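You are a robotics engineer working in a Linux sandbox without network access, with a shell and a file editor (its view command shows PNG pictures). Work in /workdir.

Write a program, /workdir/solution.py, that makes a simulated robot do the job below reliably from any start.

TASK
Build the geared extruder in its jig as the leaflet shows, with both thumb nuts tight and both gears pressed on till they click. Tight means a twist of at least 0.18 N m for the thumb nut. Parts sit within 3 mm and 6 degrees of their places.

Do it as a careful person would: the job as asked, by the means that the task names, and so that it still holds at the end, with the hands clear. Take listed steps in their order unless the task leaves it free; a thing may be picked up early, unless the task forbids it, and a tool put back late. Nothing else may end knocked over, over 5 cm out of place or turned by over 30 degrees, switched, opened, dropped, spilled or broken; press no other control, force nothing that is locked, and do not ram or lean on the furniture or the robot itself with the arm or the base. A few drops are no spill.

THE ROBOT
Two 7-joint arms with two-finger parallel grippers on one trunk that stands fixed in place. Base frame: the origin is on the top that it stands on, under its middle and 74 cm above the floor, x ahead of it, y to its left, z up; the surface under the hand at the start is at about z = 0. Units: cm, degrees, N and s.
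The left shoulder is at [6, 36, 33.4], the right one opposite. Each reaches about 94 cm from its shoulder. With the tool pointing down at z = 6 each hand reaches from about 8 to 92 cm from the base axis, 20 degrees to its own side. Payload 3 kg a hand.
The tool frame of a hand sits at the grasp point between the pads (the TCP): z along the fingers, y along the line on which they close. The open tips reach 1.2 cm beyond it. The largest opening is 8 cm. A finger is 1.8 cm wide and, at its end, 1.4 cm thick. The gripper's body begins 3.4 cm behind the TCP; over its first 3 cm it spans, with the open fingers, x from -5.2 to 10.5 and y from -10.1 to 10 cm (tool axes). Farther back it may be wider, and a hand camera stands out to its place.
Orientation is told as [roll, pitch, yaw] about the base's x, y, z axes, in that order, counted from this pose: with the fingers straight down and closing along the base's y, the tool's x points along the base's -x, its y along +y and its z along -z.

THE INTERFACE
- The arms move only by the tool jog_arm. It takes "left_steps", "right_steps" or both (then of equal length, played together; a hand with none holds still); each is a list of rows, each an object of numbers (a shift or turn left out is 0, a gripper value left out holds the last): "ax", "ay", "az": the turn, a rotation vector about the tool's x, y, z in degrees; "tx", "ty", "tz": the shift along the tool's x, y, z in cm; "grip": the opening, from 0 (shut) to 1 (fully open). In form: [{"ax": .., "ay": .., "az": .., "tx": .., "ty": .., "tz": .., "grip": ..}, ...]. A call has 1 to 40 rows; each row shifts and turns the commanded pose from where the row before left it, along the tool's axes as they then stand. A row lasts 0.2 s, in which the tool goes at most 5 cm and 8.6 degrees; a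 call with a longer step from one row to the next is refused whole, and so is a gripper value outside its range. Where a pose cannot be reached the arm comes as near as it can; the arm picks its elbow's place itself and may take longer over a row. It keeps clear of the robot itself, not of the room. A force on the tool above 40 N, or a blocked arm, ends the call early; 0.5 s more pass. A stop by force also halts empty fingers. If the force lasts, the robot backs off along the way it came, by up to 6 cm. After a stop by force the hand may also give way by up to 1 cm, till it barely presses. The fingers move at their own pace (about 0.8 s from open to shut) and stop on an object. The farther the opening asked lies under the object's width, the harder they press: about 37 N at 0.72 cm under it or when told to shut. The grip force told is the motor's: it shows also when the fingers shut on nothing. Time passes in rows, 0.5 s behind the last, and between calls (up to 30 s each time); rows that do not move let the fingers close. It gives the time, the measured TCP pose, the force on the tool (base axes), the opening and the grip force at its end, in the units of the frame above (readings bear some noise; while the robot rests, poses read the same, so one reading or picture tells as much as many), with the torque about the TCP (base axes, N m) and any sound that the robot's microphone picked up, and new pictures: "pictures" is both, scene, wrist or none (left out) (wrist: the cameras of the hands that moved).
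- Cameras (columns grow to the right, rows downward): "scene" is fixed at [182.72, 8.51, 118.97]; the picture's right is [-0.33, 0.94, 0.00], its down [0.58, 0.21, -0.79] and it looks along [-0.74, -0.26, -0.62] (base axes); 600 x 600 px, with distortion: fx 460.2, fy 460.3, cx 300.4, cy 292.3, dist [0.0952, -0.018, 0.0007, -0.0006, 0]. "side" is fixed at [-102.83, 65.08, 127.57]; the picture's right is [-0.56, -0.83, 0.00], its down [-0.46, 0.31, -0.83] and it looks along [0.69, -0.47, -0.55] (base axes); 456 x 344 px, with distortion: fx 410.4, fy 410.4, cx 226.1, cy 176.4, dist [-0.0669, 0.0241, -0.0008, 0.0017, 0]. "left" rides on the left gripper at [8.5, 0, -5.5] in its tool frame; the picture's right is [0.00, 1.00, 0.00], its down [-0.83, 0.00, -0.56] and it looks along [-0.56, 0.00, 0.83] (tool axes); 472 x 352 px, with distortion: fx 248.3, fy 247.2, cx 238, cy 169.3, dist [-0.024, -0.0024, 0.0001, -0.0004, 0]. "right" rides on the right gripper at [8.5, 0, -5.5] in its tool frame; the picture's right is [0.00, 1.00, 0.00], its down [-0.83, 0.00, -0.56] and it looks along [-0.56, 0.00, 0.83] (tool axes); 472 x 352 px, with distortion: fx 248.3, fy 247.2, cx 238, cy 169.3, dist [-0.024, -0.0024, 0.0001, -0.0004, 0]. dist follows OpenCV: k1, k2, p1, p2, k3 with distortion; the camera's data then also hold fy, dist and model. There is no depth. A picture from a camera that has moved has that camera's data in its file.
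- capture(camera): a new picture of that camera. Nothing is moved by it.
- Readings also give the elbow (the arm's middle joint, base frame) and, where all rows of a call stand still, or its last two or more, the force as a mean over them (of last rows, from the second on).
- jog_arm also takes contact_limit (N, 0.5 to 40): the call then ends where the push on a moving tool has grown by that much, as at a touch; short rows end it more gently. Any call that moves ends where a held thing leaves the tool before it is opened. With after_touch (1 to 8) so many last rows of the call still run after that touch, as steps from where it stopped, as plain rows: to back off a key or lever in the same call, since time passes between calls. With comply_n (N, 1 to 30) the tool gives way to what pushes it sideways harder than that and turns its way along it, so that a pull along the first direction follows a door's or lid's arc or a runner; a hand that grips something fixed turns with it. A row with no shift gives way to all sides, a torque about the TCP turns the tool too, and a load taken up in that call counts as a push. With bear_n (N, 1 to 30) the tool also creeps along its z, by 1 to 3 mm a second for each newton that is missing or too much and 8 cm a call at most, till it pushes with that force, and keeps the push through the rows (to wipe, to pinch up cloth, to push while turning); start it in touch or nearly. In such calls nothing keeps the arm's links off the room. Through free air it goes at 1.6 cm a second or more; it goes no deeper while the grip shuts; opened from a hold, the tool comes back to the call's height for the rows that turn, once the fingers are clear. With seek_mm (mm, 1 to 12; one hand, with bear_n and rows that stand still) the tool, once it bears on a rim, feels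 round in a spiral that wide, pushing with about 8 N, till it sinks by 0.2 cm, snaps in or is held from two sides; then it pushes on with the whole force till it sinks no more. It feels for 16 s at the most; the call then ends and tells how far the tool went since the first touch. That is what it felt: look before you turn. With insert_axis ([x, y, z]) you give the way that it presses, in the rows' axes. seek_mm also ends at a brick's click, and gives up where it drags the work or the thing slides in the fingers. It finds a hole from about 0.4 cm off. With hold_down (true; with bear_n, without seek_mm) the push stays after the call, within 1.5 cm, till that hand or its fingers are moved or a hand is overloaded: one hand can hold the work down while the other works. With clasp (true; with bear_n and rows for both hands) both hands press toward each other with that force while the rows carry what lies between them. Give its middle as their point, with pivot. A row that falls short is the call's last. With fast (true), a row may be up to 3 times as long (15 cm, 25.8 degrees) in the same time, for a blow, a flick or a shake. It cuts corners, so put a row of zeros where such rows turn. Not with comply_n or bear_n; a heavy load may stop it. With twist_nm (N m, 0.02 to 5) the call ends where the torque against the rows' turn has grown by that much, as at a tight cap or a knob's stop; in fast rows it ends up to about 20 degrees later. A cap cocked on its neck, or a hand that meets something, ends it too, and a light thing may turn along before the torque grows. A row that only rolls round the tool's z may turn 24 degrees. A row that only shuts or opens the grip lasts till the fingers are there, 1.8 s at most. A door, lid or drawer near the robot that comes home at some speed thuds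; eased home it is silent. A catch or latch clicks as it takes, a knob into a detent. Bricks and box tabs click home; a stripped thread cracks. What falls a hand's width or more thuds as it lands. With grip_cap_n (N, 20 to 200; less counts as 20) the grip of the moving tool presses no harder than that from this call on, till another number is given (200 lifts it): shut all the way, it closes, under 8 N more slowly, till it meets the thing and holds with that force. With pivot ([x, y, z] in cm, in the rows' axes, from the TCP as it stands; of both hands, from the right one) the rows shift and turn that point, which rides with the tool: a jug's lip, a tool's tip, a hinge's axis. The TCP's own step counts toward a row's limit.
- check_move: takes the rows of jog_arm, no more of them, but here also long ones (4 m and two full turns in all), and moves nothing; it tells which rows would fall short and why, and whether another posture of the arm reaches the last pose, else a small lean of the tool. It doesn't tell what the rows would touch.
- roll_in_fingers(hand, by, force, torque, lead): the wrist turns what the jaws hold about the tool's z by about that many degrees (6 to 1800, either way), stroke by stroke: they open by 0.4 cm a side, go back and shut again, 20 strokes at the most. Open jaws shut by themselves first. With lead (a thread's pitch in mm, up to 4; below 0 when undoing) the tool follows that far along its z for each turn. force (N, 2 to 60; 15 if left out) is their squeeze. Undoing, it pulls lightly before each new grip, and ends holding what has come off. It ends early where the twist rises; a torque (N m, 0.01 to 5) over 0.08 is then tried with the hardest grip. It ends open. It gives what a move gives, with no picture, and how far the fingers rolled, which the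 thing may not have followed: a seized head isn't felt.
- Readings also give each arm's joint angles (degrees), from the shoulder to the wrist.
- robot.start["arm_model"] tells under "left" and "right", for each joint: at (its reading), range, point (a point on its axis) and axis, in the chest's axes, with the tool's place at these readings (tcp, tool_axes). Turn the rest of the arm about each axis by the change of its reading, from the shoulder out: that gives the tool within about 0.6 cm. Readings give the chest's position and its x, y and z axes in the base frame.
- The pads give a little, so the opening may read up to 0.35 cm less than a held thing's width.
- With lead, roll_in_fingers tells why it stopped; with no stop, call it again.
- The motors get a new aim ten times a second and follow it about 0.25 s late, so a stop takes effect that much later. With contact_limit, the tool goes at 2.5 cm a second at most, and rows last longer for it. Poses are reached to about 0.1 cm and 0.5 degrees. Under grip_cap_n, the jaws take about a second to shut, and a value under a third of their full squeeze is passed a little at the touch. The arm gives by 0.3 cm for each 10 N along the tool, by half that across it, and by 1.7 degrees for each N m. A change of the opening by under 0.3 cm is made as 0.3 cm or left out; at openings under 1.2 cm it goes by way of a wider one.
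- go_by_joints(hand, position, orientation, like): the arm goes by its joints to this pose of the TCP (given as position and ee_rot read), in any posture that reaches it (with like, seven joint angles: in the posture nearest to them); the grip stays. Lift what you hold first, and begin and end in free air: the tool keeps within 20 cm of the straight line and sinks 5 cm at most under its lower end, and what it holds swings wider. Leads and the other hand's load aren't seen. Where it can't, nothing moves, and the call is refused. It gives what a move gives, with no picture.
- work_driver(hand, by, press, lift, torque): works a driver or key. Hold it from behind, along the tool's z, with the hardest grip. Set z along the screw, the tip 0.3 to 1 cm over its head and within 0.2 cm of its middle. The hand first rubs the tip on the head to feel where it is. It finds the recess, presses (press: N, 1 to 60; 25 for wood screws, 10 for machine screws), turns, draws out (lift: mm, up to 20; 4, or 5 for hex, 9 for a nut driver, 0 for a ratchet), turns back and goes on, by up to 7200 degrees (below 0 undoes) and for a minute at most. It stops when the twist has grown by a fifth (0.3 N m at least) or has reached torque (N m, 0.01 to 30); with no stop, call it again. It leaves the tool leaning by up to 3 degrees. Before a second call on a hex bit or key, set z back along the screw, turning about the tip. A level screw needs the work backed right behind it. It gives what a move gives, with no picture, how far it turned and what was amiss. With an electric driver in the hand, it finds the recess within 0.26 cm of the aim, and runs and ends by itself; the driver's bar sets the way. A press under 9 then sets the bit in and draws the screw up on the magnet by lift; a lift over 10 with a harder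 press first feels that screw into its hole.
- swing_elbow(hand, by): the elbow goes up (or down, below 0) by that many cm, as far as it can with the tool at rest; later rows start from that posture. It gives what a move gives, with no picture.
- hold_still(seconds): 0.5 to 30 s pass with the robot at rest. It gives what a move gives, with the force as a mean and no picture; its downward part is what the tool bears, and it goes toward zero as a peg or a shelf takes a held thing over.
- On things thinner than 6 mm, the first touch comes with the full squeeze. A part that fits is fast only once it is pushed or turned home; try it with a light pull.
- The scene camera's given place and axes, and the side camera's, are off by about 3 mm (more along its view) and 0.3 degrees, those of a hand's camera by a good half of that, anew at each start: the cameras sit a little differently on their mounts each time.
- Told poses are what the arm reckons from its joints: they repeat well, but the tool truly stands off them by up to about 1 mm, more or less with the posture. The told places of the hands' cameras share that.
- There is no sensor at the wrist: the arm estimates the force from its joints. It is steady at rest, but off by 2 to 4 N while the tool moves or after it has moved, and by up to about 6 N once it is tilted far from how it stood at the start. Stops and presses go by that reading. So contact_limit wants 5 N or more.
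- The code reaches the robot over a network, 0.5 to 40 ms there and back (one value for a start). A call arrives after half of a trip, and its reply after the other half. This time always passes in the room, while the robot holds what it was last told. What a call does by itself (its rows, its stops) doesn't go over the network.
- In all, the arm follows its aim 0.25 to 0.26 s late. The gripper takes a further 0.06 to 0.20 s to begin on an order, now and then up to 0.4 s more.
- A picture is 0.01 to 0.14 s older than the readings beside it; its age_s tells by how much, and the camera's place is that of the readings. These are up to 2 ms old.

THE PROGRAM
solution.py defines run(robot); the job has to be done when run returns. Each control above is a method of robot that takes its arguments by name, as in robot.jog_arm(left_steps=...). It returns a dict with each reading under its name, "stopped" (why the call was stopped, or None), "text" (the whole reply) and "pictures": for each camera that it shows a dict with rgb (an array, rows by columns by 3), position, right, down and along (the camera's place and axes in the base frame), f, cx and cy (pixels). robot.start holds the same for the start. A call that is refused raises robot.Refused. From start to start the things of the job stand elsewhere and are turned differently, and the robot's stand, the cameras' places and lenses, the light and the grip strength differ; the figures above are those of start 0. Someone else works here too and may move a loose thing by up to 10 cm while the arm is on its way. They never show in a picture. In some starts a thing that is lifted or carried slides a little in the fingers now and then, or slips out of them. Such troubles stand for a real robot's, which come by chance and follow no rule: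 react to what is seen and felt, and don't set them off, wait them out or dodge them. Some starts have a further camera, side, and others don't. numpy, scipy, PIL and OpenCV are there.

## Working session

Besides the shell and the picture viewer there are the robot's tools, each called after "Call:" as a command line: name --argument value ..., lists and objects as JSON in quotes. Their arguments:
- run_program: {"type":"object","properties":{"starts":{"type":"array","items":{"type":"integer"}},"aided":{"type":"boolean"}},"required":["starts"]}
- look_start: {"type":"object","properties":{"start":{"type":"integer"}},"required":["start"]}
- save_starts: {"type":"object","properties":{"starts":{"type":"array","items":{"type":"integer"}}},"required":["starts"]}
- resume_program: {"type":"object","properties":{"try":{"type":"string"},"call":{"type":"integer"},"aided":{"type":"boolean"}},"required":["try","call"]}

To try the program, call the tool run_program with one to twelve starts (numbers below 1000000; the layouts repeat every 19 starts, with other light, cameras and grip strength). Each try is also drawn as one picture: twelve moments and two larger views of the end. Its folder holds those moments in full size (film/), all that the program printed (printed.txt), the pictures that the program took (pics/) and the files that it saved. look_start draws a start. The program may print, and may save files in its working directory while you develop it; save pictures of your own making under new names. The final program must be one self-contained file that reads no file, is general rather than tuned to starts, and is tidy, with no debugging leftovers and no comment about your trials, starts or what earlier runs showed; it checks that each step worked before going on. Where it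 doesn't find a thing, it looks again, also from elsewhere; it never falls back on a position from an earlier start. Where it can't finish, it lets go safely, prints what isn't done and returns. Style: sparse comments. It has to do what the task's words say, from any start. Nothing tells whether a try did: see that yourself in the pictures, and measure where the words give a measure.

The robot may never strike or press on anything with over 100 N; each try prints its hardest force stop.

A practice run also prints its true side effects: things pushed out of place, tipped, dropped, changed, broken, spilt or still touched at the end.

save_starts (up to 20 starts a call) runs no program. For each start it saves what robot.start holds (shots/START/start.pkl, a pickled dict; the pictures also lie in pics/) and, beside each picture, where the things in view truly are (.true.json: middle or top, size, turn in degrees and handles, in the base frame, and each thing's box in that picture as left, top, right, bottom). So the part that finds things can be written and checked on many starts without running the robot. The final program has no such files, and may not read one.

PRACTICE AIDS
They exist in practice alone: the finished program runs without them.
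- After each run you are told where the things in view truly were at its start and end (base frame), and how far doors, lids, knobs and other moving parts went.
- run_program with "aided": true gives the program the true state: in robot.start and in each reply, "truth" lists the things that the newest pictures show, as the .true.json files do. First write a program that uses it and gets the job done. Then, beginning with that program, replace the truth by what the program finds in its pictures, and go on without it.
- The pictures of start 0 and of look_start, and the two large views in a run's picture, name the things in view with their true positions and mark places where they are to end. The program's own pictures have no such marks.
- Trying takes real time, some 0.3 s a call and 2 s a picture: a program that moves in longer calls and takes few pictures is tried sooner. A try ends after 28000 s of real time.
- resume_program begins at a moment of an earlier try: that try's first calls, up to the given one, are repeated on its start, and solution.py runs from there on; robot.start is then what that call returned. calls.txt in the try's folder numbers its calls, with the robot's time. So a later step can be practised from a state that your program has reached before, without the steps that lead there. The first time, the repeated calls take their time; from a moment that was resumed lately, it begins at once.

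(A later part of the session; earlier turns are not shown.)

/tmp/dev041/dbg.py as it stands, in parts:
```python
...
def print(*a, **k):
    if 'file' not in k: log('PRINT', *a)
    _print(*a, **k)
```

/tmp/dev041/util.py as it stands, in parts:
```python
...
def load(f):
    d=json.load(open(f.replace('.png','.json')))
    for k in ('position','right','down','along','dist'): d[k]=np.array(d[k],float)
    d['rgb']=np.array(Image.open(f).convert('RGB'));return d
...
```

View /tmp/a.jpg

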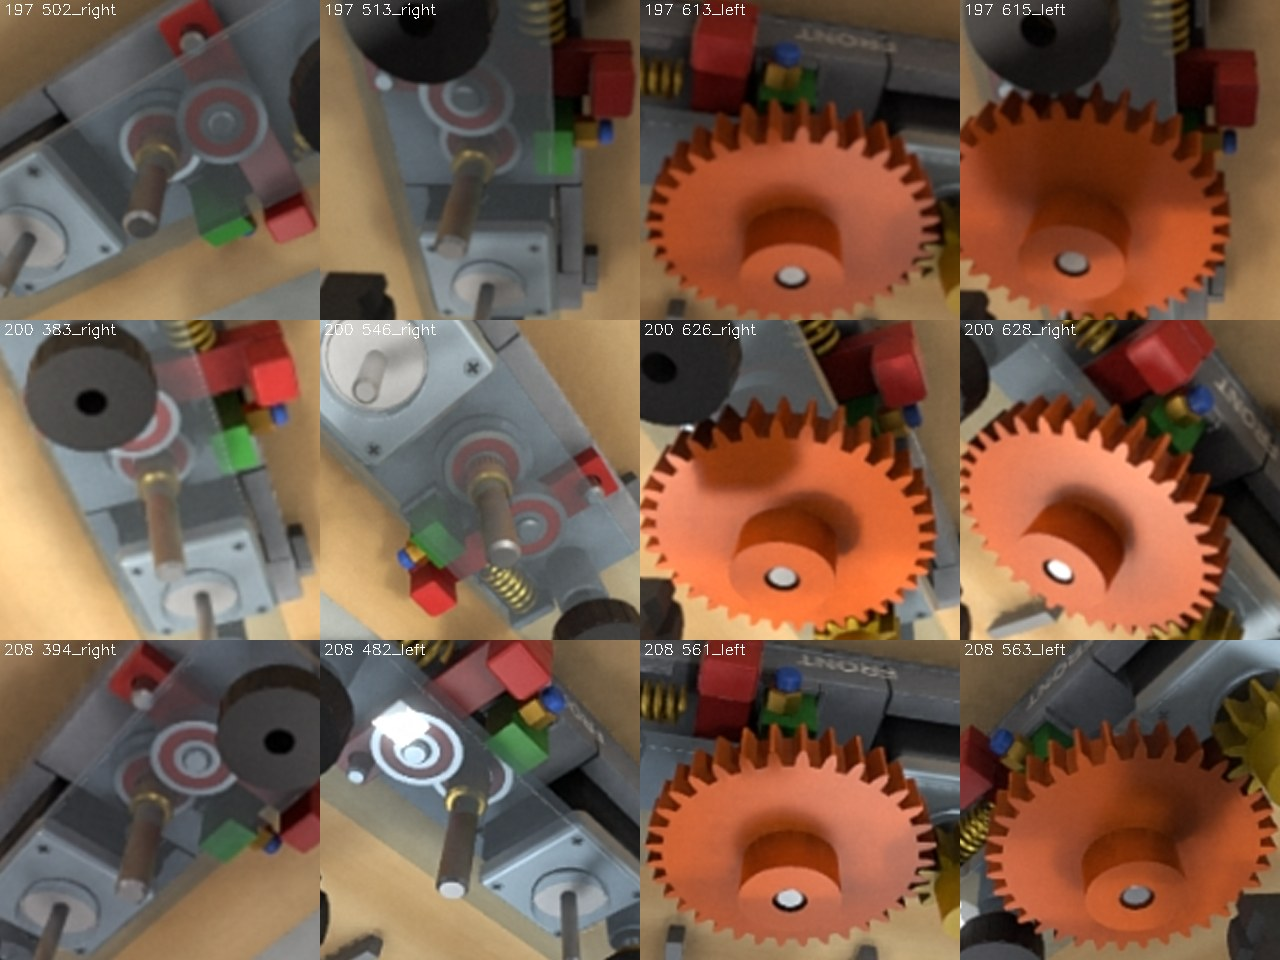

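```bash
cd /workdir; python3 - <<'E'
import glob,json,numpy as np
fs=sorted([f for f in glob.glob('/workdir/runs/046_start206/pics/*.json') if '/000_' not in f],key=lambda f:int(f.split('/')[-1].split('_')[0]))
for f in fs:
    n=int(f.split('/')[-1].split('_')[0])
    if 120<n<345:
        j=json.load(open(f));p=np.array(j['position']);a=np.array(j['along']);t=p+a*(3.5-p[2])/a[2]
        print(f.split('/')[-1][:-5][:5],np.round(t[:2]).astype(int),end='|')
E
```

```text
123_l [48  6]|125_l [47  5]|129_r [48  6]|131_r [48  6]|133_r [48  6]|136_r [48  6]|139_r [ 77 -20]|141_r [ 74 -19]|144_r [ 74 -24]|150_r [ 73 -24]|153_r [30 -7]|160_r [33 -7]|162_r [35 -7]|165_r [39 -9]|172_r [40 -9]|174_r [44  2]|183_r [44  7]|185_r [44  7]|194_r [44  7]|196_r [44  7]|205_r [44  7]|207_r [44  7]|216_r [45  7]|218_r [44  7]|227_r [44  7]|229_r [44  7]|238_r [44  7]|240_r [44  7]|249_r [45  7]|252_r [44  7]|254_r [75 -4]|256_r [77 -4]|258_r [75 -6]|264_r [75 -6]|267_r [43  6]|275_r [45  6]|277_r [44  7]|289_r [45  6]|291_r [44  7]|293_r [44  7]|295_r [45  7]|299_l [62  3]|301_l [64  3]|303_l [61  5]|311_l [62  5]|313_l [42 10]|317_l [42 10]|324_l [42  7]|326_l [42  8]|
```

```bash
cd /workdir && md5sum solution.py dev/final046.py.txt && wc -l solution.py && python3 -m py_compile solution.py && ls runs | tail -15 && cat runs/046_start206/printed.txt
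```

```text
723d76097ee89eb28342fd171f9fe97a  solution.py
723d76097ee89eb28342fd171f9fe97a  dev/final046.py.txt
1865 solution.py
045_start193
045_start194
045_start195
045_start196
046_start197
046_start198
046_start199
046_start200
046_start201
046_start202
046_start203
046_start205
046_start206
046_start207
046_start208
idler arm: the fingers met something on their way down
idler arm: the fingers met something on their way down
idler arm: the fingers met something on their way down
idler arm: the fingers met something on their way down
idler arm: the fingers met something on their way down
The extruder is built.
```

```bash
cd /workdir && grep -n "met something" solution.py; grep -n "^def \|^class \|^    def " solution.py | sed -n 1,200p
```

```text
1569:            raise Mishap("the fingers met something beside it")
1700:            raise Mishap("the fingers met something on their way down")
17:def rot(vector):
21:def rotvec(R):
25:def pose(p=(0, 0, 0), R=None, yaw=0.0):
32:def inv(T):
36:def apply(T, points):
40:def apply_each(poses, points):
44:def shifted(T, shift):
48:def norm(v):
52:def unit(v):
56:def wrap(angle, period=360.0):
60:def yaw_of(T):
64:def angle_between(a, b):
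68:def swing(a, b):
73:def best_of(scored):
77:def blend(A, B, s):
83:def circle(radius, n, x=0.0, y=0.0, phase=0.0):
88:def rectangle(x0, x1, y0, y1):
92:def level(outline, z):
96:class Shape:
99:    def __init__(self, spacing=0.15):
105:    def _edge(self, points, tangents):
109:    def _run(self, a, b):
113:    def line(self, a, b):
117:    def loop(self, corners):
121:    def ring(self, radius, z, x=0.0, y=0.0, at=np.eye(4)):
126:    def prism(self, outline, z0, z1, at=np.eye(4), edges="tbs", tint=False):
149:    def box(self, x0, x1, y0, y1, z0, z1, **options):
152:    def cylinder(self, radius, z0, z1, x=0.0, y=0.0, at=np.eye(4), edges="tbs", tint=False):
161:    def edges_from(self, eye):
172:    def hides(self, points, eye, grow=-0.015):
180:    def cast(self, eye, rays, solid=None):
189:    def distance(self, points):
193:    def middle(self):
196:    def half_turns(self):
201:    def radius(self):
215:def frame_shape():
240:def board_shape():
263:def leaflet_shape():
272:def finger_shape(gap):
282:def motor_shape():
296:def bearing_shape():
307:def shaft_shape():
315:def idler_shape():
326:def guide_shape():
335:def spring_shape():
341:def cover_shape():
349:def nut_shape():
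358:def gear_shape(teeth, root, tip, hub, bore):
373:def spins(n, axis=EZ):
377:class Kind:
380:    def __init__(self, name, shape, colour, period=360, yaws=24, alike=None, grips=(), fallen=(), squat=True):
389:    def tilt(self, T, other):
394:    def levelled(self, T):
433:class Body:
434:    def __init__(self, kind, T, shape=None):
441:    def middle(self):
451:def ramp(x, zero, one):
455:def wood_colour(rgb):
462:def camera_of(picture):
467:class View:
470:    def __init__(self, picture, tool, gap, mount, wood):
484:    def _distort(self, xy):
491:    def project(self, points):
495:    def depth(self, points):
498:    def rays(self, pixels):
504:    def on_level(self, pixel, z):
508:    def shows(self, pixels, margin=4):
511:    def at(self, image, pixels):
515:    def tint(self, colour):
535:    def depth_map(self, bodies, box=None):
552:    def blobs(self, colour, z, least, most, known=()):
566:    def nearest_edges(self, image, pixels, normals, reach):
583:def disc(radius):
587:def lattice(reach, step):
592:def thinned(array, most):
596:class Sight:
599:    def __init__(self, view, kind, place, others, slack=2.0):
606:    def _clear(self, pixels, depth):
609:    def edges(self, T, most=2000):
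623:    def share(self, T):
628:    def _patches(self, T):
642:    def scores(self, T, shifts=np.zeros((1, 3))):
664:def match(sights, T, shifts=np.zeros((1, 3))):
671:def turned(shape, T, R):
676:def climb(sights, T, axes, free, turns=(16, 8, 4)):
692:def edge_equations(sight, T, reach):
704:def refine(sights, T, prior=None, spread=(1, 1, 1, 10, 10, 10), axes=np.eye(3), reaches=(3, 3, 2, 2, 1.5, 1.5)):
729:def calibrate(views, T, mount):
764:def find_frame(view):
775:class Relief:
780:    def __init__(self, bodies, pole=99):
797:    def cell(self, points):
800:    def lifts(self, points):
805:    def to_rest(self, points):
811:class World:
812:    def __init__(self, kit):
817:    def bodies(self, *but):
820:    def relief(self, *but):
823:    def loose(self, kind=None):
826:    def move_kit(self, T):
834:    def beyond_board(self, place):
839:    def resting(kind, place, R, ground):
844:    def sights(self, views, kind, place, *but):
848:    def hidden_share(self, part, eye):
856:    def fit_furniture(self, views):
866:    def track(self, body, views, reach=0.3, turn=0.1):
875:    def follow_frame(self, views):
883:    def seeds(self, kind, views, relief, fallen):
897:    def spot(self, kind, views, dismissed=(), fallen=False):
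926:    def examine(self, part, views):
977:class Mishap(Exception):
981:def tool_axes(yaw, pitch=0.0):
985:def camera_pose(place, R):
989:def surface(x0, x1, y0, y1, z0, z1, step):
1001:def finger_points(width, gap):
1010:def eased(n):
1017:class Arm:
1018:    def __init__(self, robot, side):
1030:    def read(self, reply):
1043:    def _wrist(self, tools):
1050:    def twist(self, tools):
1055:    def bend(self, tools):
1065:    def strain(self, tools):
1080:    def wrist_points(self, tools):
1086:    def lifts(self, relief, tools, width, gap):
1091:    def way(self, start, end, stride=3.5):
1107:    def raise_elbow(self):
1114:    def untangle(self):
1121:    def jog(self, rows, **options):
1124:    def follow(self, poses, **options):
1133:    def move(self, T, stride=3.5, **options):
1136:    def feel(self, T, stride=0.4):
1140:    def off(self, T):
1143:    def settle(self, T):
1147:    def rise(self, by, stride=0.6):
1152:    def grip(self, gap, **options):
1155:    def look(self):
1171:def grasps_of(kind):
1191:def lean_of(tools):
1195:def crowding(lifts):
1200:def plan_pick(part, grasps, widths, costs, arm, relief, shunned):
1223:def plan_rests(kind, goals, worth, arm, relief):
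1239:def pushes(part, arm, relief):
1306:def grasps_for(step):
1310:def sticks(step):
1315:def misfit(part, goal):
1325:class Builder:
1326:    def __init__(self, robot):
1335:    def go(self, poses):
1341:    def travel(self, goal):
1360:    def use(self, arm):
1367:    def look_from(self, tool):
1373:    def calibrate(self, views):
1384:    def wide_view(self, x, y):
1391:    def survey_views(self, aside=0.0):
1395:    def find_kit(self):
1416:    def viewpoints(self, arm, part):
1431:    def close_views(self, part):
1446:    def study(self, part):
1460:    def search(self, kind, near=None):
1482:    def seat_of(self, step):
1493:    def entered(self, part, step):
1497:    def free_places(self, part):
1510:    def plan_direct(self, part, step, arms, relief):
1518:    def bother(self, arm):
1521:    def plan(self, part, step, arms):
1556:    def take(self, part, plan, grasp):
1580:    def check_load(self, view):
1591:    def let_go(self, wider=0.4):
1598:    def set_down(self, goal):
1607:    def hover(self, step):
1616:    def caught(self):
1625:    def insert(self, step):
1650:    def nudge(self, part):
1666:    def fetch(self, part, step):
1692:    def reach_down(self, tool, gap, clear):
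1702:    def press(self, part, step, proud):
1714:    def tighten(self, part, step, proud):
1736:    def square_idler(self):
1743:    def centre_spring(self, part, step):
1753:    def right_guide(self):
1764:    def advance(self, part, step):
1797:    def locate(self, part, step):
1812:    def recover(self):
1825:    def withdraw(self):
1834:    def build(self, step):
1854:def run(robot):
```

```bash
cd /workdir && sed -n 1255,1325p solution.py && sed -n 1556,1865p solution.py
```

```text
                break
            ways = np.array([[shifted(T, s) for s in shifts] for _, T in starts])
            costs = [extra + np.max(arm.strain(way) + crowding(arm.lifts(relief, way, 0, 0)))
                     for (extra, _), way in zip(starts, ways)]
            if np.isfinite(min(costs)):
                then = plan_pick(Body(part.kind, shifted(part.T, shifts[-2])), *grasps_of(part.kind), arm, relief, [])
                yield (min(then.cost, 30) + 0.5 * min(costs) + 0.05 * far, *ways[np.argmin(costs), [0, -1]])


# ---------------------------------------------------------------- the job

# seat: the part's place in the kit's axes; on: the step whose part it goes onto; entry: how high over the seat it
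# meets that; short: how high over the seat the fingers let go; width, yaws, tips: how they may hold it;
# press: the point on the part, the opening and the force with which the finger tips press it home.
Step = namedtuple("Step", "name kind seat on entry short width yaws tips press")
FIRM, LIGHT = 30, 12
STEPS = {step.name: step for step in (
    Step("motor", MOTOR, (MOTOR_X, 0, 0.5), None, 1.7, 0,
         4.2, (0, 180), [(0, 0, 2.2)], None),
    Step("shaft bearing", BEARING, (SHAFT_X, 0, DECK), None, 0.4, 0.1,
         2.4, (0,), [(0, 0, 0.4)], ((0, 0, 0.8), 1.2, FIRM)),
    Step("drive shaft", SHAFT, (SHAFT_X, 0, DECK), "shaft bearing", 0.8, 0,
         0.8, (0,), [(0, 0, 2.75)], None),
    Step("idler arm", IDLER, (*PIVOT, DECK), None, 1.5, 0.15,
         1.4, (90, -90), [(0, -0.35, 0.2)], ((0, 0.1, 0.8), 1.2, LIGHT)),
    Step("idler bearing", BEARING, (*np.add(PIVOT, IDLER_PIN), DECK + 0.8), "idler arm", 1.0, 0.42,
         2.4, (0,), [(0, 0, 0.3)], ((0, 0, 0.8), 1.2, FIRM)),
    Step("spring", SPRING, (-5.6, 2.0, DECK + 0.6), None, 1.05, 0.58,
         2.2, (-90,), [(0, 0.2, -0.05)], None),
    Step("filament guide", GUIDE, (*SOCKET, DECK), None, 0.5, 0.1,
         1.4, (-90, 90), [(0, -0.25, 1.5)], None),
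    Step("cover plate", COVER, (0, 0, POST_TOP), None, 2.7, 0,
         4.4, (0, 180), [(0.6, 0, -0.3), (0.6, 0, 0.15)], ((0.6, 0, 0.6), 2.5, LIGHT)),
    Step("first thumb nut", NUT, (STUDS_X[0], 0, COVER_TOP), None, 0.65, 0,
         2.6, (55,), [(0, 0, 0.3)], None),
    Step("second thumb nut", NUT, (STUDS_X[1], 0, COVER_TOP), None, 0.65, 0,
         2.6, (55,), [(0, 0, 0.3)], None),
    Step("small gear", PINION, (MOTOR_X, 0, 5.1), "motor", 1.8, 0.2,
         1.5, (0,), [(0, 0, 1.15)], ((0, 0, 2.1), 0, FIRM)),
    Step("large gear", WHEEL, (SHAFT_X, 0, 5.1), "drive shaft", 2.0, 0.2,
         2.4, (0,), [(0, 0, 1.15)], ((0, 0, 2.1), 1.2, FIRM)),
)}
# The leaflet's order. A step that is named again is looked over again, since later work can shift its part.
ORDER = ("motor", "shaft bearing", "drive shaft", "idler arm", "idler bearing", "idler arm", "spring",
         "filament guide", "cover plate", "first thumb nut", "second thumb nut", "filament guide",
         "small gear", "large gear", "filament guide")
LOCKING = {NUT: "is not tight", PINION: "has not clicked", WHEEL: "has not clicked"}
SNUG, TIGHT = 0.25, 0.4  # N m
STROKE, LEAD = 116, 0.1


def grasps_for(step):
    return np.array([pose(np.add(tips, EZ * 1.2), tool_axes(yaw)) for tips in step.tips for yaw in step.yaws])


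def sticks(step):
    """Whether the part, once started, would take the kit along if it were lifted."""
    return step.kind is BEARING or step.kind in LOCKING


def misfit(part, goal):
    """How far the part is from the goal: sideways, in height and in degrees, other than as it is free to turn."""
    point = np.zeros(3) if part.kind is IDLER else part.shape.middle()
    away = apply(part.T, point) - apply(goal, point)
    angle = part.kind.tilt(part.T, goal)
    if part.kind in (MOTOR, GUIDE, COVER):
        angle = min(norm(rotvec(inv(goal) @ part.T @ S)) for S in part.kind.alike)
    return norm(away[:2]), away[2], angle


class Builder:
    def take(self, part, plan, grasp):
        arm, pick = self.arm, plan.pick
        up = unit(EZ - pick[:3, 1] * pick[2, 1])
        clear = np.max((apply(part.T, part.shape.corners) - pick[:3, 3]) @ up) + 1.5
        self.travel(shifted(pick, up * (clear + 1.5)))
        score, T = self.world.track(part, [arm.look()], 0.4, 1.0)
        if score < part.kind.sure:
            raise Mishap("it is no longer where it was")
        pick, part.T = T @ inv(part.T) @ pick, T @ plan.relabel
        arm.grip(plan.gap)
        if arm.settle(shifted(pick, up * clear)):
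            arm.settle(pick)
        if arm.off(pick) > 0.4:
            raise Mishap("the fingers met something beside it")
        before = arm.T
        arm.grip(0, grip_cap_n=200)
        if not -0.45 < arm.gap - plan.width < 0.25 + 0.08 * plan.width or arm.gap < 0.15:
            raise Mishap("the fingers did not close on it")
        arm.load, arm.width = part, min(arm.gap, plan.width)
        part.seat, part.placed, part.worked, part.locked = None, False, 0, False
        arm.held = shifted(inv(grasp), apply(inv(before), pick[:3, 3]) * (1, 0, 1))
        arm.move(shifted(arm.T, up * 3), 0.6)
        self.check_load(arm.look())

    def check_load(self, view):
        """Sees how the part now lies in the fingers."""
        arm, part = self.arm, self.arm.load
        sights, axes = self.world.sights([view], part.kind, part.middle(), part), arm.T[:3, :3]
        T = refine(sights, part.T, spread=(0.03, 0.03, 0.003, 0.05, 0.1, 0.2), axes=axes, reaches=(4, 3, 2, 2, 1.5))
        _, slid = climb(sights, T, [axes[:, 1]], [axes[:, 2]], (10, 5, 2))
        slid = refine(sights, slid, spread=(0.02, 0.03, 0.3, 0.1, 5, 0.2), axes=axes)
        if match(sights, slid)[0] > match(sights, T)[0] + 0.05:
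            T = slid
        arm.held, part.T = inv(arm.T) @ T, T

    def let_go(self, wider=0.4):
        arm = self.arm
        arm.load = None
        arm.grip(arm.gap + wider)
        arm.rise(3.5)
        arm.grip(OPEN)

    def set_down(self, goal):
        arm = self.arm
        self.travel(shifted(goal @ inv(arm.held), EZ * 2))
        self.check_load(arm.look())
        tool = goal @ inv(arm.held)
        arm.settle(shifted(tool, EZ * 0.6))
        arm.feel(shifted(tool, -EZ * 0.3), 0.1)
        self.let_go(1.0)

    def hover(self, step):
        """Holds the part over its seat and looks; gives the tool's pose with which it would be seated."""
        arm, world = self.arm, self.world
        self.travel(shifted(self.seat_of(step) @ inv(arm.held), EZ * (step.entry + 2)))
        view = arm.look()
        self.check_load(view)
        world.follow_frame([view])
        return self.seat_of(step) @ inv(arm.held)

    def caught(self):
        """Whether the held part is stopped on both sides, and so has gone onto its pin or shaft."""
        arm, here, stops = self.arm, self.arm.T, []
        for side in (1, -1):
            if arm.feel(here @ pose(EY * 0.55 * side), 0.05):
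                stops.append(arm.T)
        arm.feel(blend(*stops, 0.5) if len(stops) == 2 else here, 0.1)
        return len(stops) == 2

    def insert(self, step):
        """Lowers the held part to its seat, and feels for the way in if it does not go straight in."""
        arm = self.arm
        deep = step.short + np.clip(0.45 * (step.entry - step.short), 0.17, 0.4)
        widths = {NUT: (2,), SPRING: ()}.get(step.kind, (3, 4))
        for attempt in range(3):
            tool = self.hover(step)
            if arm.settle(shifted(tool, EZ * (step.entry + 0.35))):
                arm.feel(shifted(arm.T, EZ * (tool[2, 3] + (step.short or -0.2) - arm.T[2, 3])), 0.12)
            for width in widths:
                if deep < arm.T[2, 3] - tool[2, 3] < step.entry + 0.4:
                    if not arm.jog([{}] * 3, bear_n=9, seek_mm=width)["stopped"]:
                        arm.jog([{}] * 5, bear_n=1)
                        break
            away = arm.T[:3, 3] - tool[:3, 3]
            if step.kind is NUT and away[2] < step.entry + 0.4:  # its thread takes at a touch, and would lift the kit
                return
            if norm(away[:2]) < 0.6 and away[2] > -0.4:
                if away[2] < deep + 0.03 or (sticks(step) and self.caught()):
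                    return
                if step.kind is SPRING and attempt and away[2] < step.entry + 0.25:
                    return
            arm.rise(step.entry + 2 - away[2])
        raise Mishap("it does not go in")

    def nudge(self, part):
        """Slides a part that the fingers cannot get round to a freer place."""
        relief = self.world.relief(part)
        options = [(-cost - 3 * self.bother(arm), arm, *way) for arm in self.arms
                   for cost, *way in pushes(part, arm, relief)]
        if not options:
            raise Mishap("the fingers cannot get at it")
        _, arm, start, end = best_of(options)
        self.use(arm)
        self.reach_down(start, 0, 2)
        arm.feel(end, 0.3)
        part.T = shifted(part.T, (arm.T - start)[:3, 3] * 0.9)
        arm.feel(shifted(arm.T, unit((start - end)[:3, 3]) * 0.5))
        arm.rise(6)
        arm.grip(OPEN)

    def fetch(self, part, step):
        """Puts the part in, or else down in a way in which it can be taken better."""
        plan, grasp, rest = self.plan(part, step, self.arms)
        if plan.arm not in (None, self.arm):
            self.use(plan.arm)
            if not self.study(part):
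                raise Mishap("it is no longer where it was")
            plan, grasp, rest = self.plan(part, step, [self.arm])
        if np.isinf(plan.cost):
            self.nudge(part)
            return
        self.shunned.append(plan.pick)
        self.take(part, plan, grasp)
        self.shunned.pop()
        if rest is not None:
            self.set_down(rest)
            return
        self.arm.clicked = False
        self.insert(step)
        part.placed = step.kind in (*LOCKING, COVER)
        if step.kind is NUT:
            self.arm.jog([{"az": STROKE / 14}] * 14, bear_n=5)
        self.let_go(0.7 if step.kind is NUT else 0.4)

    # ---- finishing

    def reach_down(self, tool, gap, clear):
        """Comes down to a pose from this far above it, with the fingers at this opening."""
        arm = self.arm
        self.travel(shifted(tool, EZ * (clear + 1.5)))
        arm.grip(gap)
        if arm.settle(shifted(tool, EZ * clear)):
            arm.settle(tool)
        if arm.off(tool) > 0.5:
            raise Mishap("the fingers met something on their way down")

    def press(self, part, step, proud):
        arm, (point, gap, force) = self.arm, step.press
        self.reach_down(self.seat_of(step) @ pose(np.add(point, EZ * (1.5 + max(proud, 0))), DOWN), gap, 0)
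        for push in range(LIGHT, force + 1, 9):
            arm.jog([{}] * 9, bear_n=push)
        if step.kind in LOCKING and not arm.clicked:
            arm.jog([{"tz": 0.04}] * 4)
        arm.jog([{}] * 9, bear_n=1)
        part.worked, part.locked = part.worked + 1, arm.clicked
        arm.rise(3)
        arm.grip(OPEN)

    def tighten(self, part, step, proud):
        """Runs the nut down till it is snug, and then withstands well over the twist asked for in three strokes on end."""
        arm, seat = self.arm, self.seat_of(step) @ pose(np.add(step.tips[0], EZ * 1.2), DOWN)
        self.reach_down(shifted(seat, EZ * max(proud, 0)), 3.3, 1.6)
        stops = 0
        for _ in range(36):
            away = apply(inv(arm.T), seat[:3, 3] + EZ * max(proud, 0.05))
            back = (yaw_of(arm.T @ inv(seat)) - STROKE / 2) / 6
            arm.jog([{"grip": 3.3 / OPEN}, dict(zip(ROW, away.tolist()))] + [{"az": back}] * 6 + [{}, {"grip": 0}],
                    grip_cap_n=200 if stops else 20)
            if abs(arm.gap - step.width) > 0.5:
                raise Mishap("it is not between the fingers")
            rows, twist = (40, TIGHT) if stops else (6, SNUG)
            resisted = "torque" in str(arm.jog([{"az": STROKE / rows}] * rows, twist_nm=twist)["stopped"])
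            stops = stops + 1 if resisted else 0
            part.locked = stops > 3
            if part.locked:
                break
            proud -= LEAD * (STROKE / 2 - yaw_of(arm.T @ inv(seat))) / 360
        part.worked += 1
        self.let_go(0.9)

    def square_idler(self):
        """Swings the idler arm clear of the spring's place, by closing the fingers loosely round its paddle."""
        idler = self.world.frame.T @ pose((*PIVOT, DECK), yaw=-2.4)
        self.reach_down(idler @ pose((-0.06, 5.95, 2.5), tool_axes(-90)), 4.0, 1.2)
        self.arm.jog([{"grip": gap / OPEN} for gap in np.linspace(3.5, 1.45, 6).tolist()] + [{}])
        self.let_go(1.0)

    def centre_spring(self, part, step):
        """Slides a spring that leans on one end into its channel, by closing the fingers loosely round it."""
        self.square_idler()
        tool = shifted(self.seat_of(step) @ grasps_for(step)[0], EZ * (step.short + 0.12))
        aside = float(np.clip(apply(inv(tool), part.middle())[1], -0.3, 0.3))
        self.reach_down(tool @ pose(EY * aside), 3.6, 1.7)
        self.arm.jog([{"ty": -aside / 4, "grip": gap / OPEN} for gap in (3.1, 2.7, 2.3, 1.9)] + [{}])
        self.let_go(0.7)
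        part.worked += 1

    def right_guide(self):
        """Pushes the top of the filament guide back upright with one finger tip, beside its fitting."""
        arm, R = self.arm, rot(EX * -34 * ("large gear" in self.built)) @ DOWN
        way = [self.world.frame.T @ pose((SOCKET[0] + 1.25, SOCKET[1] + ahead, DECK + high), R) @ pose((0, -OPEN / 2, -1.2))
               for ahead, high in ((2.3, 1.45), (1.45, 1.45), (0.45, 1.75))]
        self.reach_down(way[0], OPEN, 3.5)
        if arm.settle(way[1]):
            arm.feel(way[2], 0.07)
        arm.move(way[0], 0.15)
        arm.rise(5)

    def advance(self, part, step):
        """Brings the part, as just seen, one move nearer to being built in; tells whether it already is."""
        aside, proud, angle = misfit(part, self.seat_of(step))
        if step.kind is NUT or (step.kind is SPRING and proud < 0.12):  # it has no room to lean
            angle = 0
        inside = self.entered(part, step) and angle < 15
        home = part.worked > 2 or (part.locked and step.kind is not NUT)  # by feel or by its click
        seated = inside and proud < (0.4 if home else 0.25) and angle < 10
        stuck = inside and sticks(step) and (proud < step.entry - 0.12 or step.kind is NUT)
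        fast = seated and (part.locked or step.kind not in LOCKING) and (proud < 0.15 or step.kind is not NUT)
        due = inside and part.worked < (1 if fast else 2 + stuck)
        if inside and step.kind is IDLER and not -4.5 < yaw_of(inv(self.world.frame.T) @ part.T) < 0.6:
            self.square_idler()
        elif due and step.kind is NUT:
            self.tighten(part, step, proud)
        elif due and step.press and (sticks(step) or proud > 0.18):
            self.press(part, step, proud)
        elif seated:
            return True
        elif stuck or (part.locked and aside < 1):
            raise Mishap("it sticks short of its seat")
        elif step.kind is SPRING and self.entered(part, step) and part.worked < 2:
            self.centre_spring(part, step)
        elif step.kind is GUIDE and "cover plate" in self.built:
            if aside > 1.5:
                raise Mishap("it has left its socket, and the cover plate is in the way")
            self.right_guide()
        else:
            self.fetch(part, step)
        return False

    # ---- the whole

    def locate(self, part, step):
        """Looks closely at the part, or at any that the step can use; searches if it is not there."""
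        if part not in self.world.parts:
            seat = self.seat_of(step)[:3, 3]
            part = min(self.world.loose(step.kind), key=lambda p: norm(p.middle() - seat), default=None)
        if part is None:
            return self.search(step.kind)
        if not self.entered(part, step):
            part.T = shifted(part.T, EZ * min(0, self.world.relief(part).lifts(apply(part.T, part.shape.wire))[0]))
            self.use(self.plan(part, step, self.arms)[0].arm or self.arm)
        if self.study(part) or (self.entered(part, step) and self.study(part)):
            return part
        self.world.parts.remove(part)
        return self.search(step.kind, part.middle())

    def recover(self):
        """Puts down what the hand still holds, and gets the hand clear."""
        arm, part = self.arm, self.arm.load
        if part:
            try:
                arm.rise(3)
                self.set_down(World.resting(part.kind, self.free_places(part)[0], part.T[:3, :3], BOARD))
                return
            except (Mishap, self.robot.Refused) as mishap:
                print(f"{part.kind.name}: {mishap}")
        self.let_go(0.6)
        arm.untangle()

    def withdraw(self):
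        for _ in range(3):
            try:
                if self.arm.load or self.arm.gap < OPEN - 0.5:
                    self.recover()
                return self.travel(self.arm.home)
            except (Mishap, self.robot.Refused) as mishap:
                print(f"Withdrawing: {mishap}")

    def build(self, step):
        part, mishaps, self.shunned = self.built.pop(step.name, None), 0, []
        for _ in range(20):
            try:
                part = self.locate(part, step)
                if self.advance(part, step):
                    part.seat = inv(self.world.frame.T) @ part.T
                    self.built[step.name] = part
                    return
            except (Mishap, self.robot.Refused) as mishap:
                print(f"{step.name}: {mishap}")
                self.recover()
                mishaps += 1
                if mishaps > 7:
                    break
                if mishaps % 3 == 0 and part in self.world.loose() and not self.entered(part, step):
                    self.world.parts.remove(part)  # it may have been mistaken
        raise Mishap(f"the {step.name} could not be built in")


def run(robot):
    builder = Builder(robot)
    try:
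        builder.find_kit()
        for name in ORDER:
            builder.build(STEPS[name])
    except Exception as error:
        print(f"Stopped: {error}.")
    builder.withdraw()
    faults = [f"the {name} is not built in" for name in STEPS if name not in builder.built]
    faults += [f"the {name} {LOCKING[p.kind]}" for name, p in builder.built.items() if p.kind in LOCKING and not p.locked]
    print(f"Not done: {'; '.join(faults)}." if faults else "The extruder is built.")
```

```bash
cd /workdir && cat dev/raw.py && ls runs/046_start206 && ls runs/046_start206/pics | grep png | sed -n 1,200p | tr '\n' ' ' && sed -n 165,275p runs/046_start206/calls.txt | cut -c1-200
```

```text
"""offline views for final-build runs: r=Raw('042_start163'); r.view(319); r.world(upto)"""
exec(open('/workdir/dev/off.py').read())
import json
class Raw:
    def __init__(s,run):
        s.d='/workdir/runs/%s/pics/'%run
        s.fs={int(f.split('/')[-1].split('_')[0]):f for f in glob.glob(s.d+'*.png') if '/000_' not in f};s.ns=sorted(s.fs)
        R=np.c_[[0,1,0],[-.83,0,-.56],[-.56,0,.83]];u,_,vt=np.linalg.svd(R);s.m0=pose(CAMERA,u@vt);s.mount={'left':s.m0,'right':s.m0};s.wood={}
        for side in s.mount:
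            w=[wood_colour(load(f)['rgb']) for f in list(f for f in s.fs.values() if side in f)[:25]];w=[x for x in w if x is not None];s.wood[side]=np.median(w,0) if w else WOOD
        vs=[s.view(n) for n in s.ns[:5]];T=find_frame(vs[0])[1];s.T,s.mount['left']=calibrate(vs,T,s.m0)
        rs=[n for n in s.ns if 'right' in s.fs[n]][:4]
        if len(rs)==4: s.Tr,s.mount['right']=calibrate([s.view(n) for n in rs],s.T,s.m0)
    def view(s,n,gap=8):
        p=load(s.fs[n]);side='left' if 'left' in s.fs[n] else 'right'
        return View(p,camera_of(p)@inv(s.m0),gap,s.mount[side],s.wood[side])
    def aim(s,n,z=5):
        j=json.load(open(s.fs[n][:-3]+'json'));p=np.array(j['position']);a=np.array(j['along']);return p+a*(z-p[2])/a[2],(p[2]-z)/-a[2]
    def world(s,upto):
        w=World(s.T)
        for n,st in STEPS.items():
            b=Body(st.kind,s.T@pose(st.seat));w.parts.append(b)
            if n==upto: return w,b
            b.seat=pose(st.seat)
calls.txt
film
film.png
pics
printed.txt
solution.py
000_left.png 000_right.png 000_scene.png 000_side.png 006_left.png 008_left.png 011_left.png 013_left.png 016_left.png 019_left.png 021_left.png 024_left.png 026_left.png 029_left.png 031_left.png 034_left.png 041_left.png 044_left.png 053_left.png 055_left.png 058_left.png 060_left.png 063_left.png 070_left.png 073_left.png 081_left.png 083_left.png 096_left.png 099_left.png 101_left.png 103_left.png 106_left.png 112_left.png 115_left.png 123_left.png 125_left.png 129_right.png 131_right.png 133_right.png 136_right.png 139_right.png 141_right.png 144_right.png 150_right.png 153_right.png 160_right.png 162_right.png 165_right.png 172_right.png 174_right.png 183_right.png 185_right.png 194_right.png 196_right.png 205_right.png 207_right.png 216_right.png 218_right.png 227_right.png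 229_right.png 238_right.png 240_right.png 249_right.png 252_right.png 254_right.png 256_right.png 258_right.png 264_right.png 267_right.png 275_right.png 277_right.png 289_right.png 291_right.png 293_right.png 295_right.png 299_left.png 301_left.png 303_left.png 311_left.png 313_left.png 317_left.png 324_left.png 326_left.png 345_left.png 347_left.png 350_left.png 352_left.png 354_left.png 360_left.png 362_left.png 370_left.png 372_left.png 374_left.png 376_left.png 378_left.png 385_left.png 387_left.png 394_left.png 396_left.png 399_right.png 402_right.png 404_right.png 410_right.png 412_right.png 423_right.png 425_right.png 479_right.png 481_right.png 498_right.png 500_right.png 518_right.png 520_right.png 522_right.png 525_right.png 527_right.png 533_right.png 535_right.png 545_right.png 548_right.png 609_right.png 611_right.png 629_right.png 631_right.png 633_right.png 635_right.png 637_right.png 639_right.png 641_right.png 648_right.png 650_right.png 658_right.png 660_right.png 671_right.png 673_right.png 676_left.png 678_left.png 681_left.png 687_left.png 689_left.png 696_left.png 698_left.png 709_left.png 711_left.png 713_left.png 715_left.png 165 418.3 s jog_arm
166 419.1 s jog_arm
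167 426.4 s jog_arm
168 427.9 s jog_arm
169 429.7 s jog_arm
170 430.8 s jog_arm
171 433.1 s jog_arm
172 434.7 s jog_arm
173 436.8 s jog_arm
174 437.5 s jog_arm
175 440.9 s jog_arm
176 441.7 s jog_arm
177 449.0 s jog_arm
178 450.5 s jog_arm
179 452.2 s jog_arm
180 453.3 s jog_arm
181 455.7 s jog_arm
182 457.2 s jog_arm
183 459.3 s jog_arm
184 460.0 s jog_arm
185 463.5 s jog_arm
186 464.2 s jog_arm
187 471.3 s jog_arm
188 472.8 s jog_arm
189 474.7 s jog_arm
190 475.8 s jog_arm
191 478.2 s jog_arm
192 479.5 s jog_arm
193 481.6 s jog_arm
194 482.3 s jog_arm
195 485.8 s jog_arm
196 486.5 s jog_arm
197 493.8 s jog_arm
198 495.4 s jog_arm
199 497.2 s jog_arm
200 498.3 s jog_arm
201 500.6 s jog_arm
202 502.1 s jog_arm
203 504.2 s jog_arm
204 505.0 s jog_arm
205 508.4 s jog_arm
206 509.2 s jog_arm
207 516.6 s jog_arm
208 518.1 s jog_arm
209 519.8 s jog_arm
210 522.2 s jog_arm
211 524.5 s jog_arm
212 526.6 s jog_arm
213 528.1 s jog_arm
214 529.6 s jog_arm
215 530.4 s jog_arm
216 533.8 s jog_arm
217 534.6 s jog_arm
218 540.9 s jog_arm
219 541.6 s jog_arm
220 544.8 s jog_arm
221 545.6 s jog_arm
222 550.0 s jog_arm
223 550.8 s jog_arm
224 552.3 s jog_arm
225 554.2 s jog_arm
226 555.8 s jog_arm
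227 557.1 s jog_arm
228 559.2 s jog_arm
229 560.0 s jog_arm
230 566.5 s jog_arm
231 567.2 s jog_arm
232 569.8 s jog_arm
233 571.9 s jog_arm
234 580.2 s jog_arm
235 581.1 s jog_arm
236 583.5 s jog_arm
237 585.0 s jog_arm
238 586.3 s jog_arm
239 587.0 s jog_arm
240 590.5 s jog_arm
241 591.2 s jog_arm
242 596.7 s jog_arm
243 598.2 s jog_arm
244 600.1 s jog_arm
245 602.5 s jog_arm
246 604.8 s jog_arm
247 607.1 s jog_arm
248 609.5 s jog_arm
249 611.6 s jog_arm
250 613.1 s jog_arm
251 614.6 s jog_arm
252 615.4 s jog_arm
253 618.8 s jog_arm
254 619.5 s jog_arm
255 623.5 s jog_arm
256 624.3 s jog_arm
257 627.7 s jog_arm
258 628.5 s jog_arm
259 637.1 s jog_arm
260 641.5 s jog_arm
261 642.2 s jog_arm
262 645.7 s jog_arm
263 646.4 s jog_arm
264 654.5 s jog_arm
265 655.2 s jog_arm
266 656.7 s jog_arm
267 658.7 s jog_arm
268 659.6 s jog_arm
269 661.3 s jog_arm
270 662.5 s jog_arm
271 664.8 s jog_arm
272 665.5 s jog_arm
273 671.2 s jog_arm
274 671.9 s jog_arm
275 674.3 s jog_arm
```

```bash
cd /workdir && python3 - <<'E'
import cv2,numpy as np,glob
d='runs/046_start206/pics/'
ns=[153,160,162,165,172,174,183,194,205,207,216,218,227,229,238,240,249,252,254,256]
ims=[]
for n in ns:
    im=cv2.imread(glob.glob(d+'%03d_*.png'%n)[0]);im=cv2.resize(im,(400,298));cv2.putText(im,str(n),(5,22),0,0.7,(0,0,255),2);ims.append(im)
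cv2.imwrite('/tmp/a.jpg',np.vstack([np.hstack(ims[i:i+4]) for i in range(0,20,4)]),[1,88])
E
```

```text
(no output)
```

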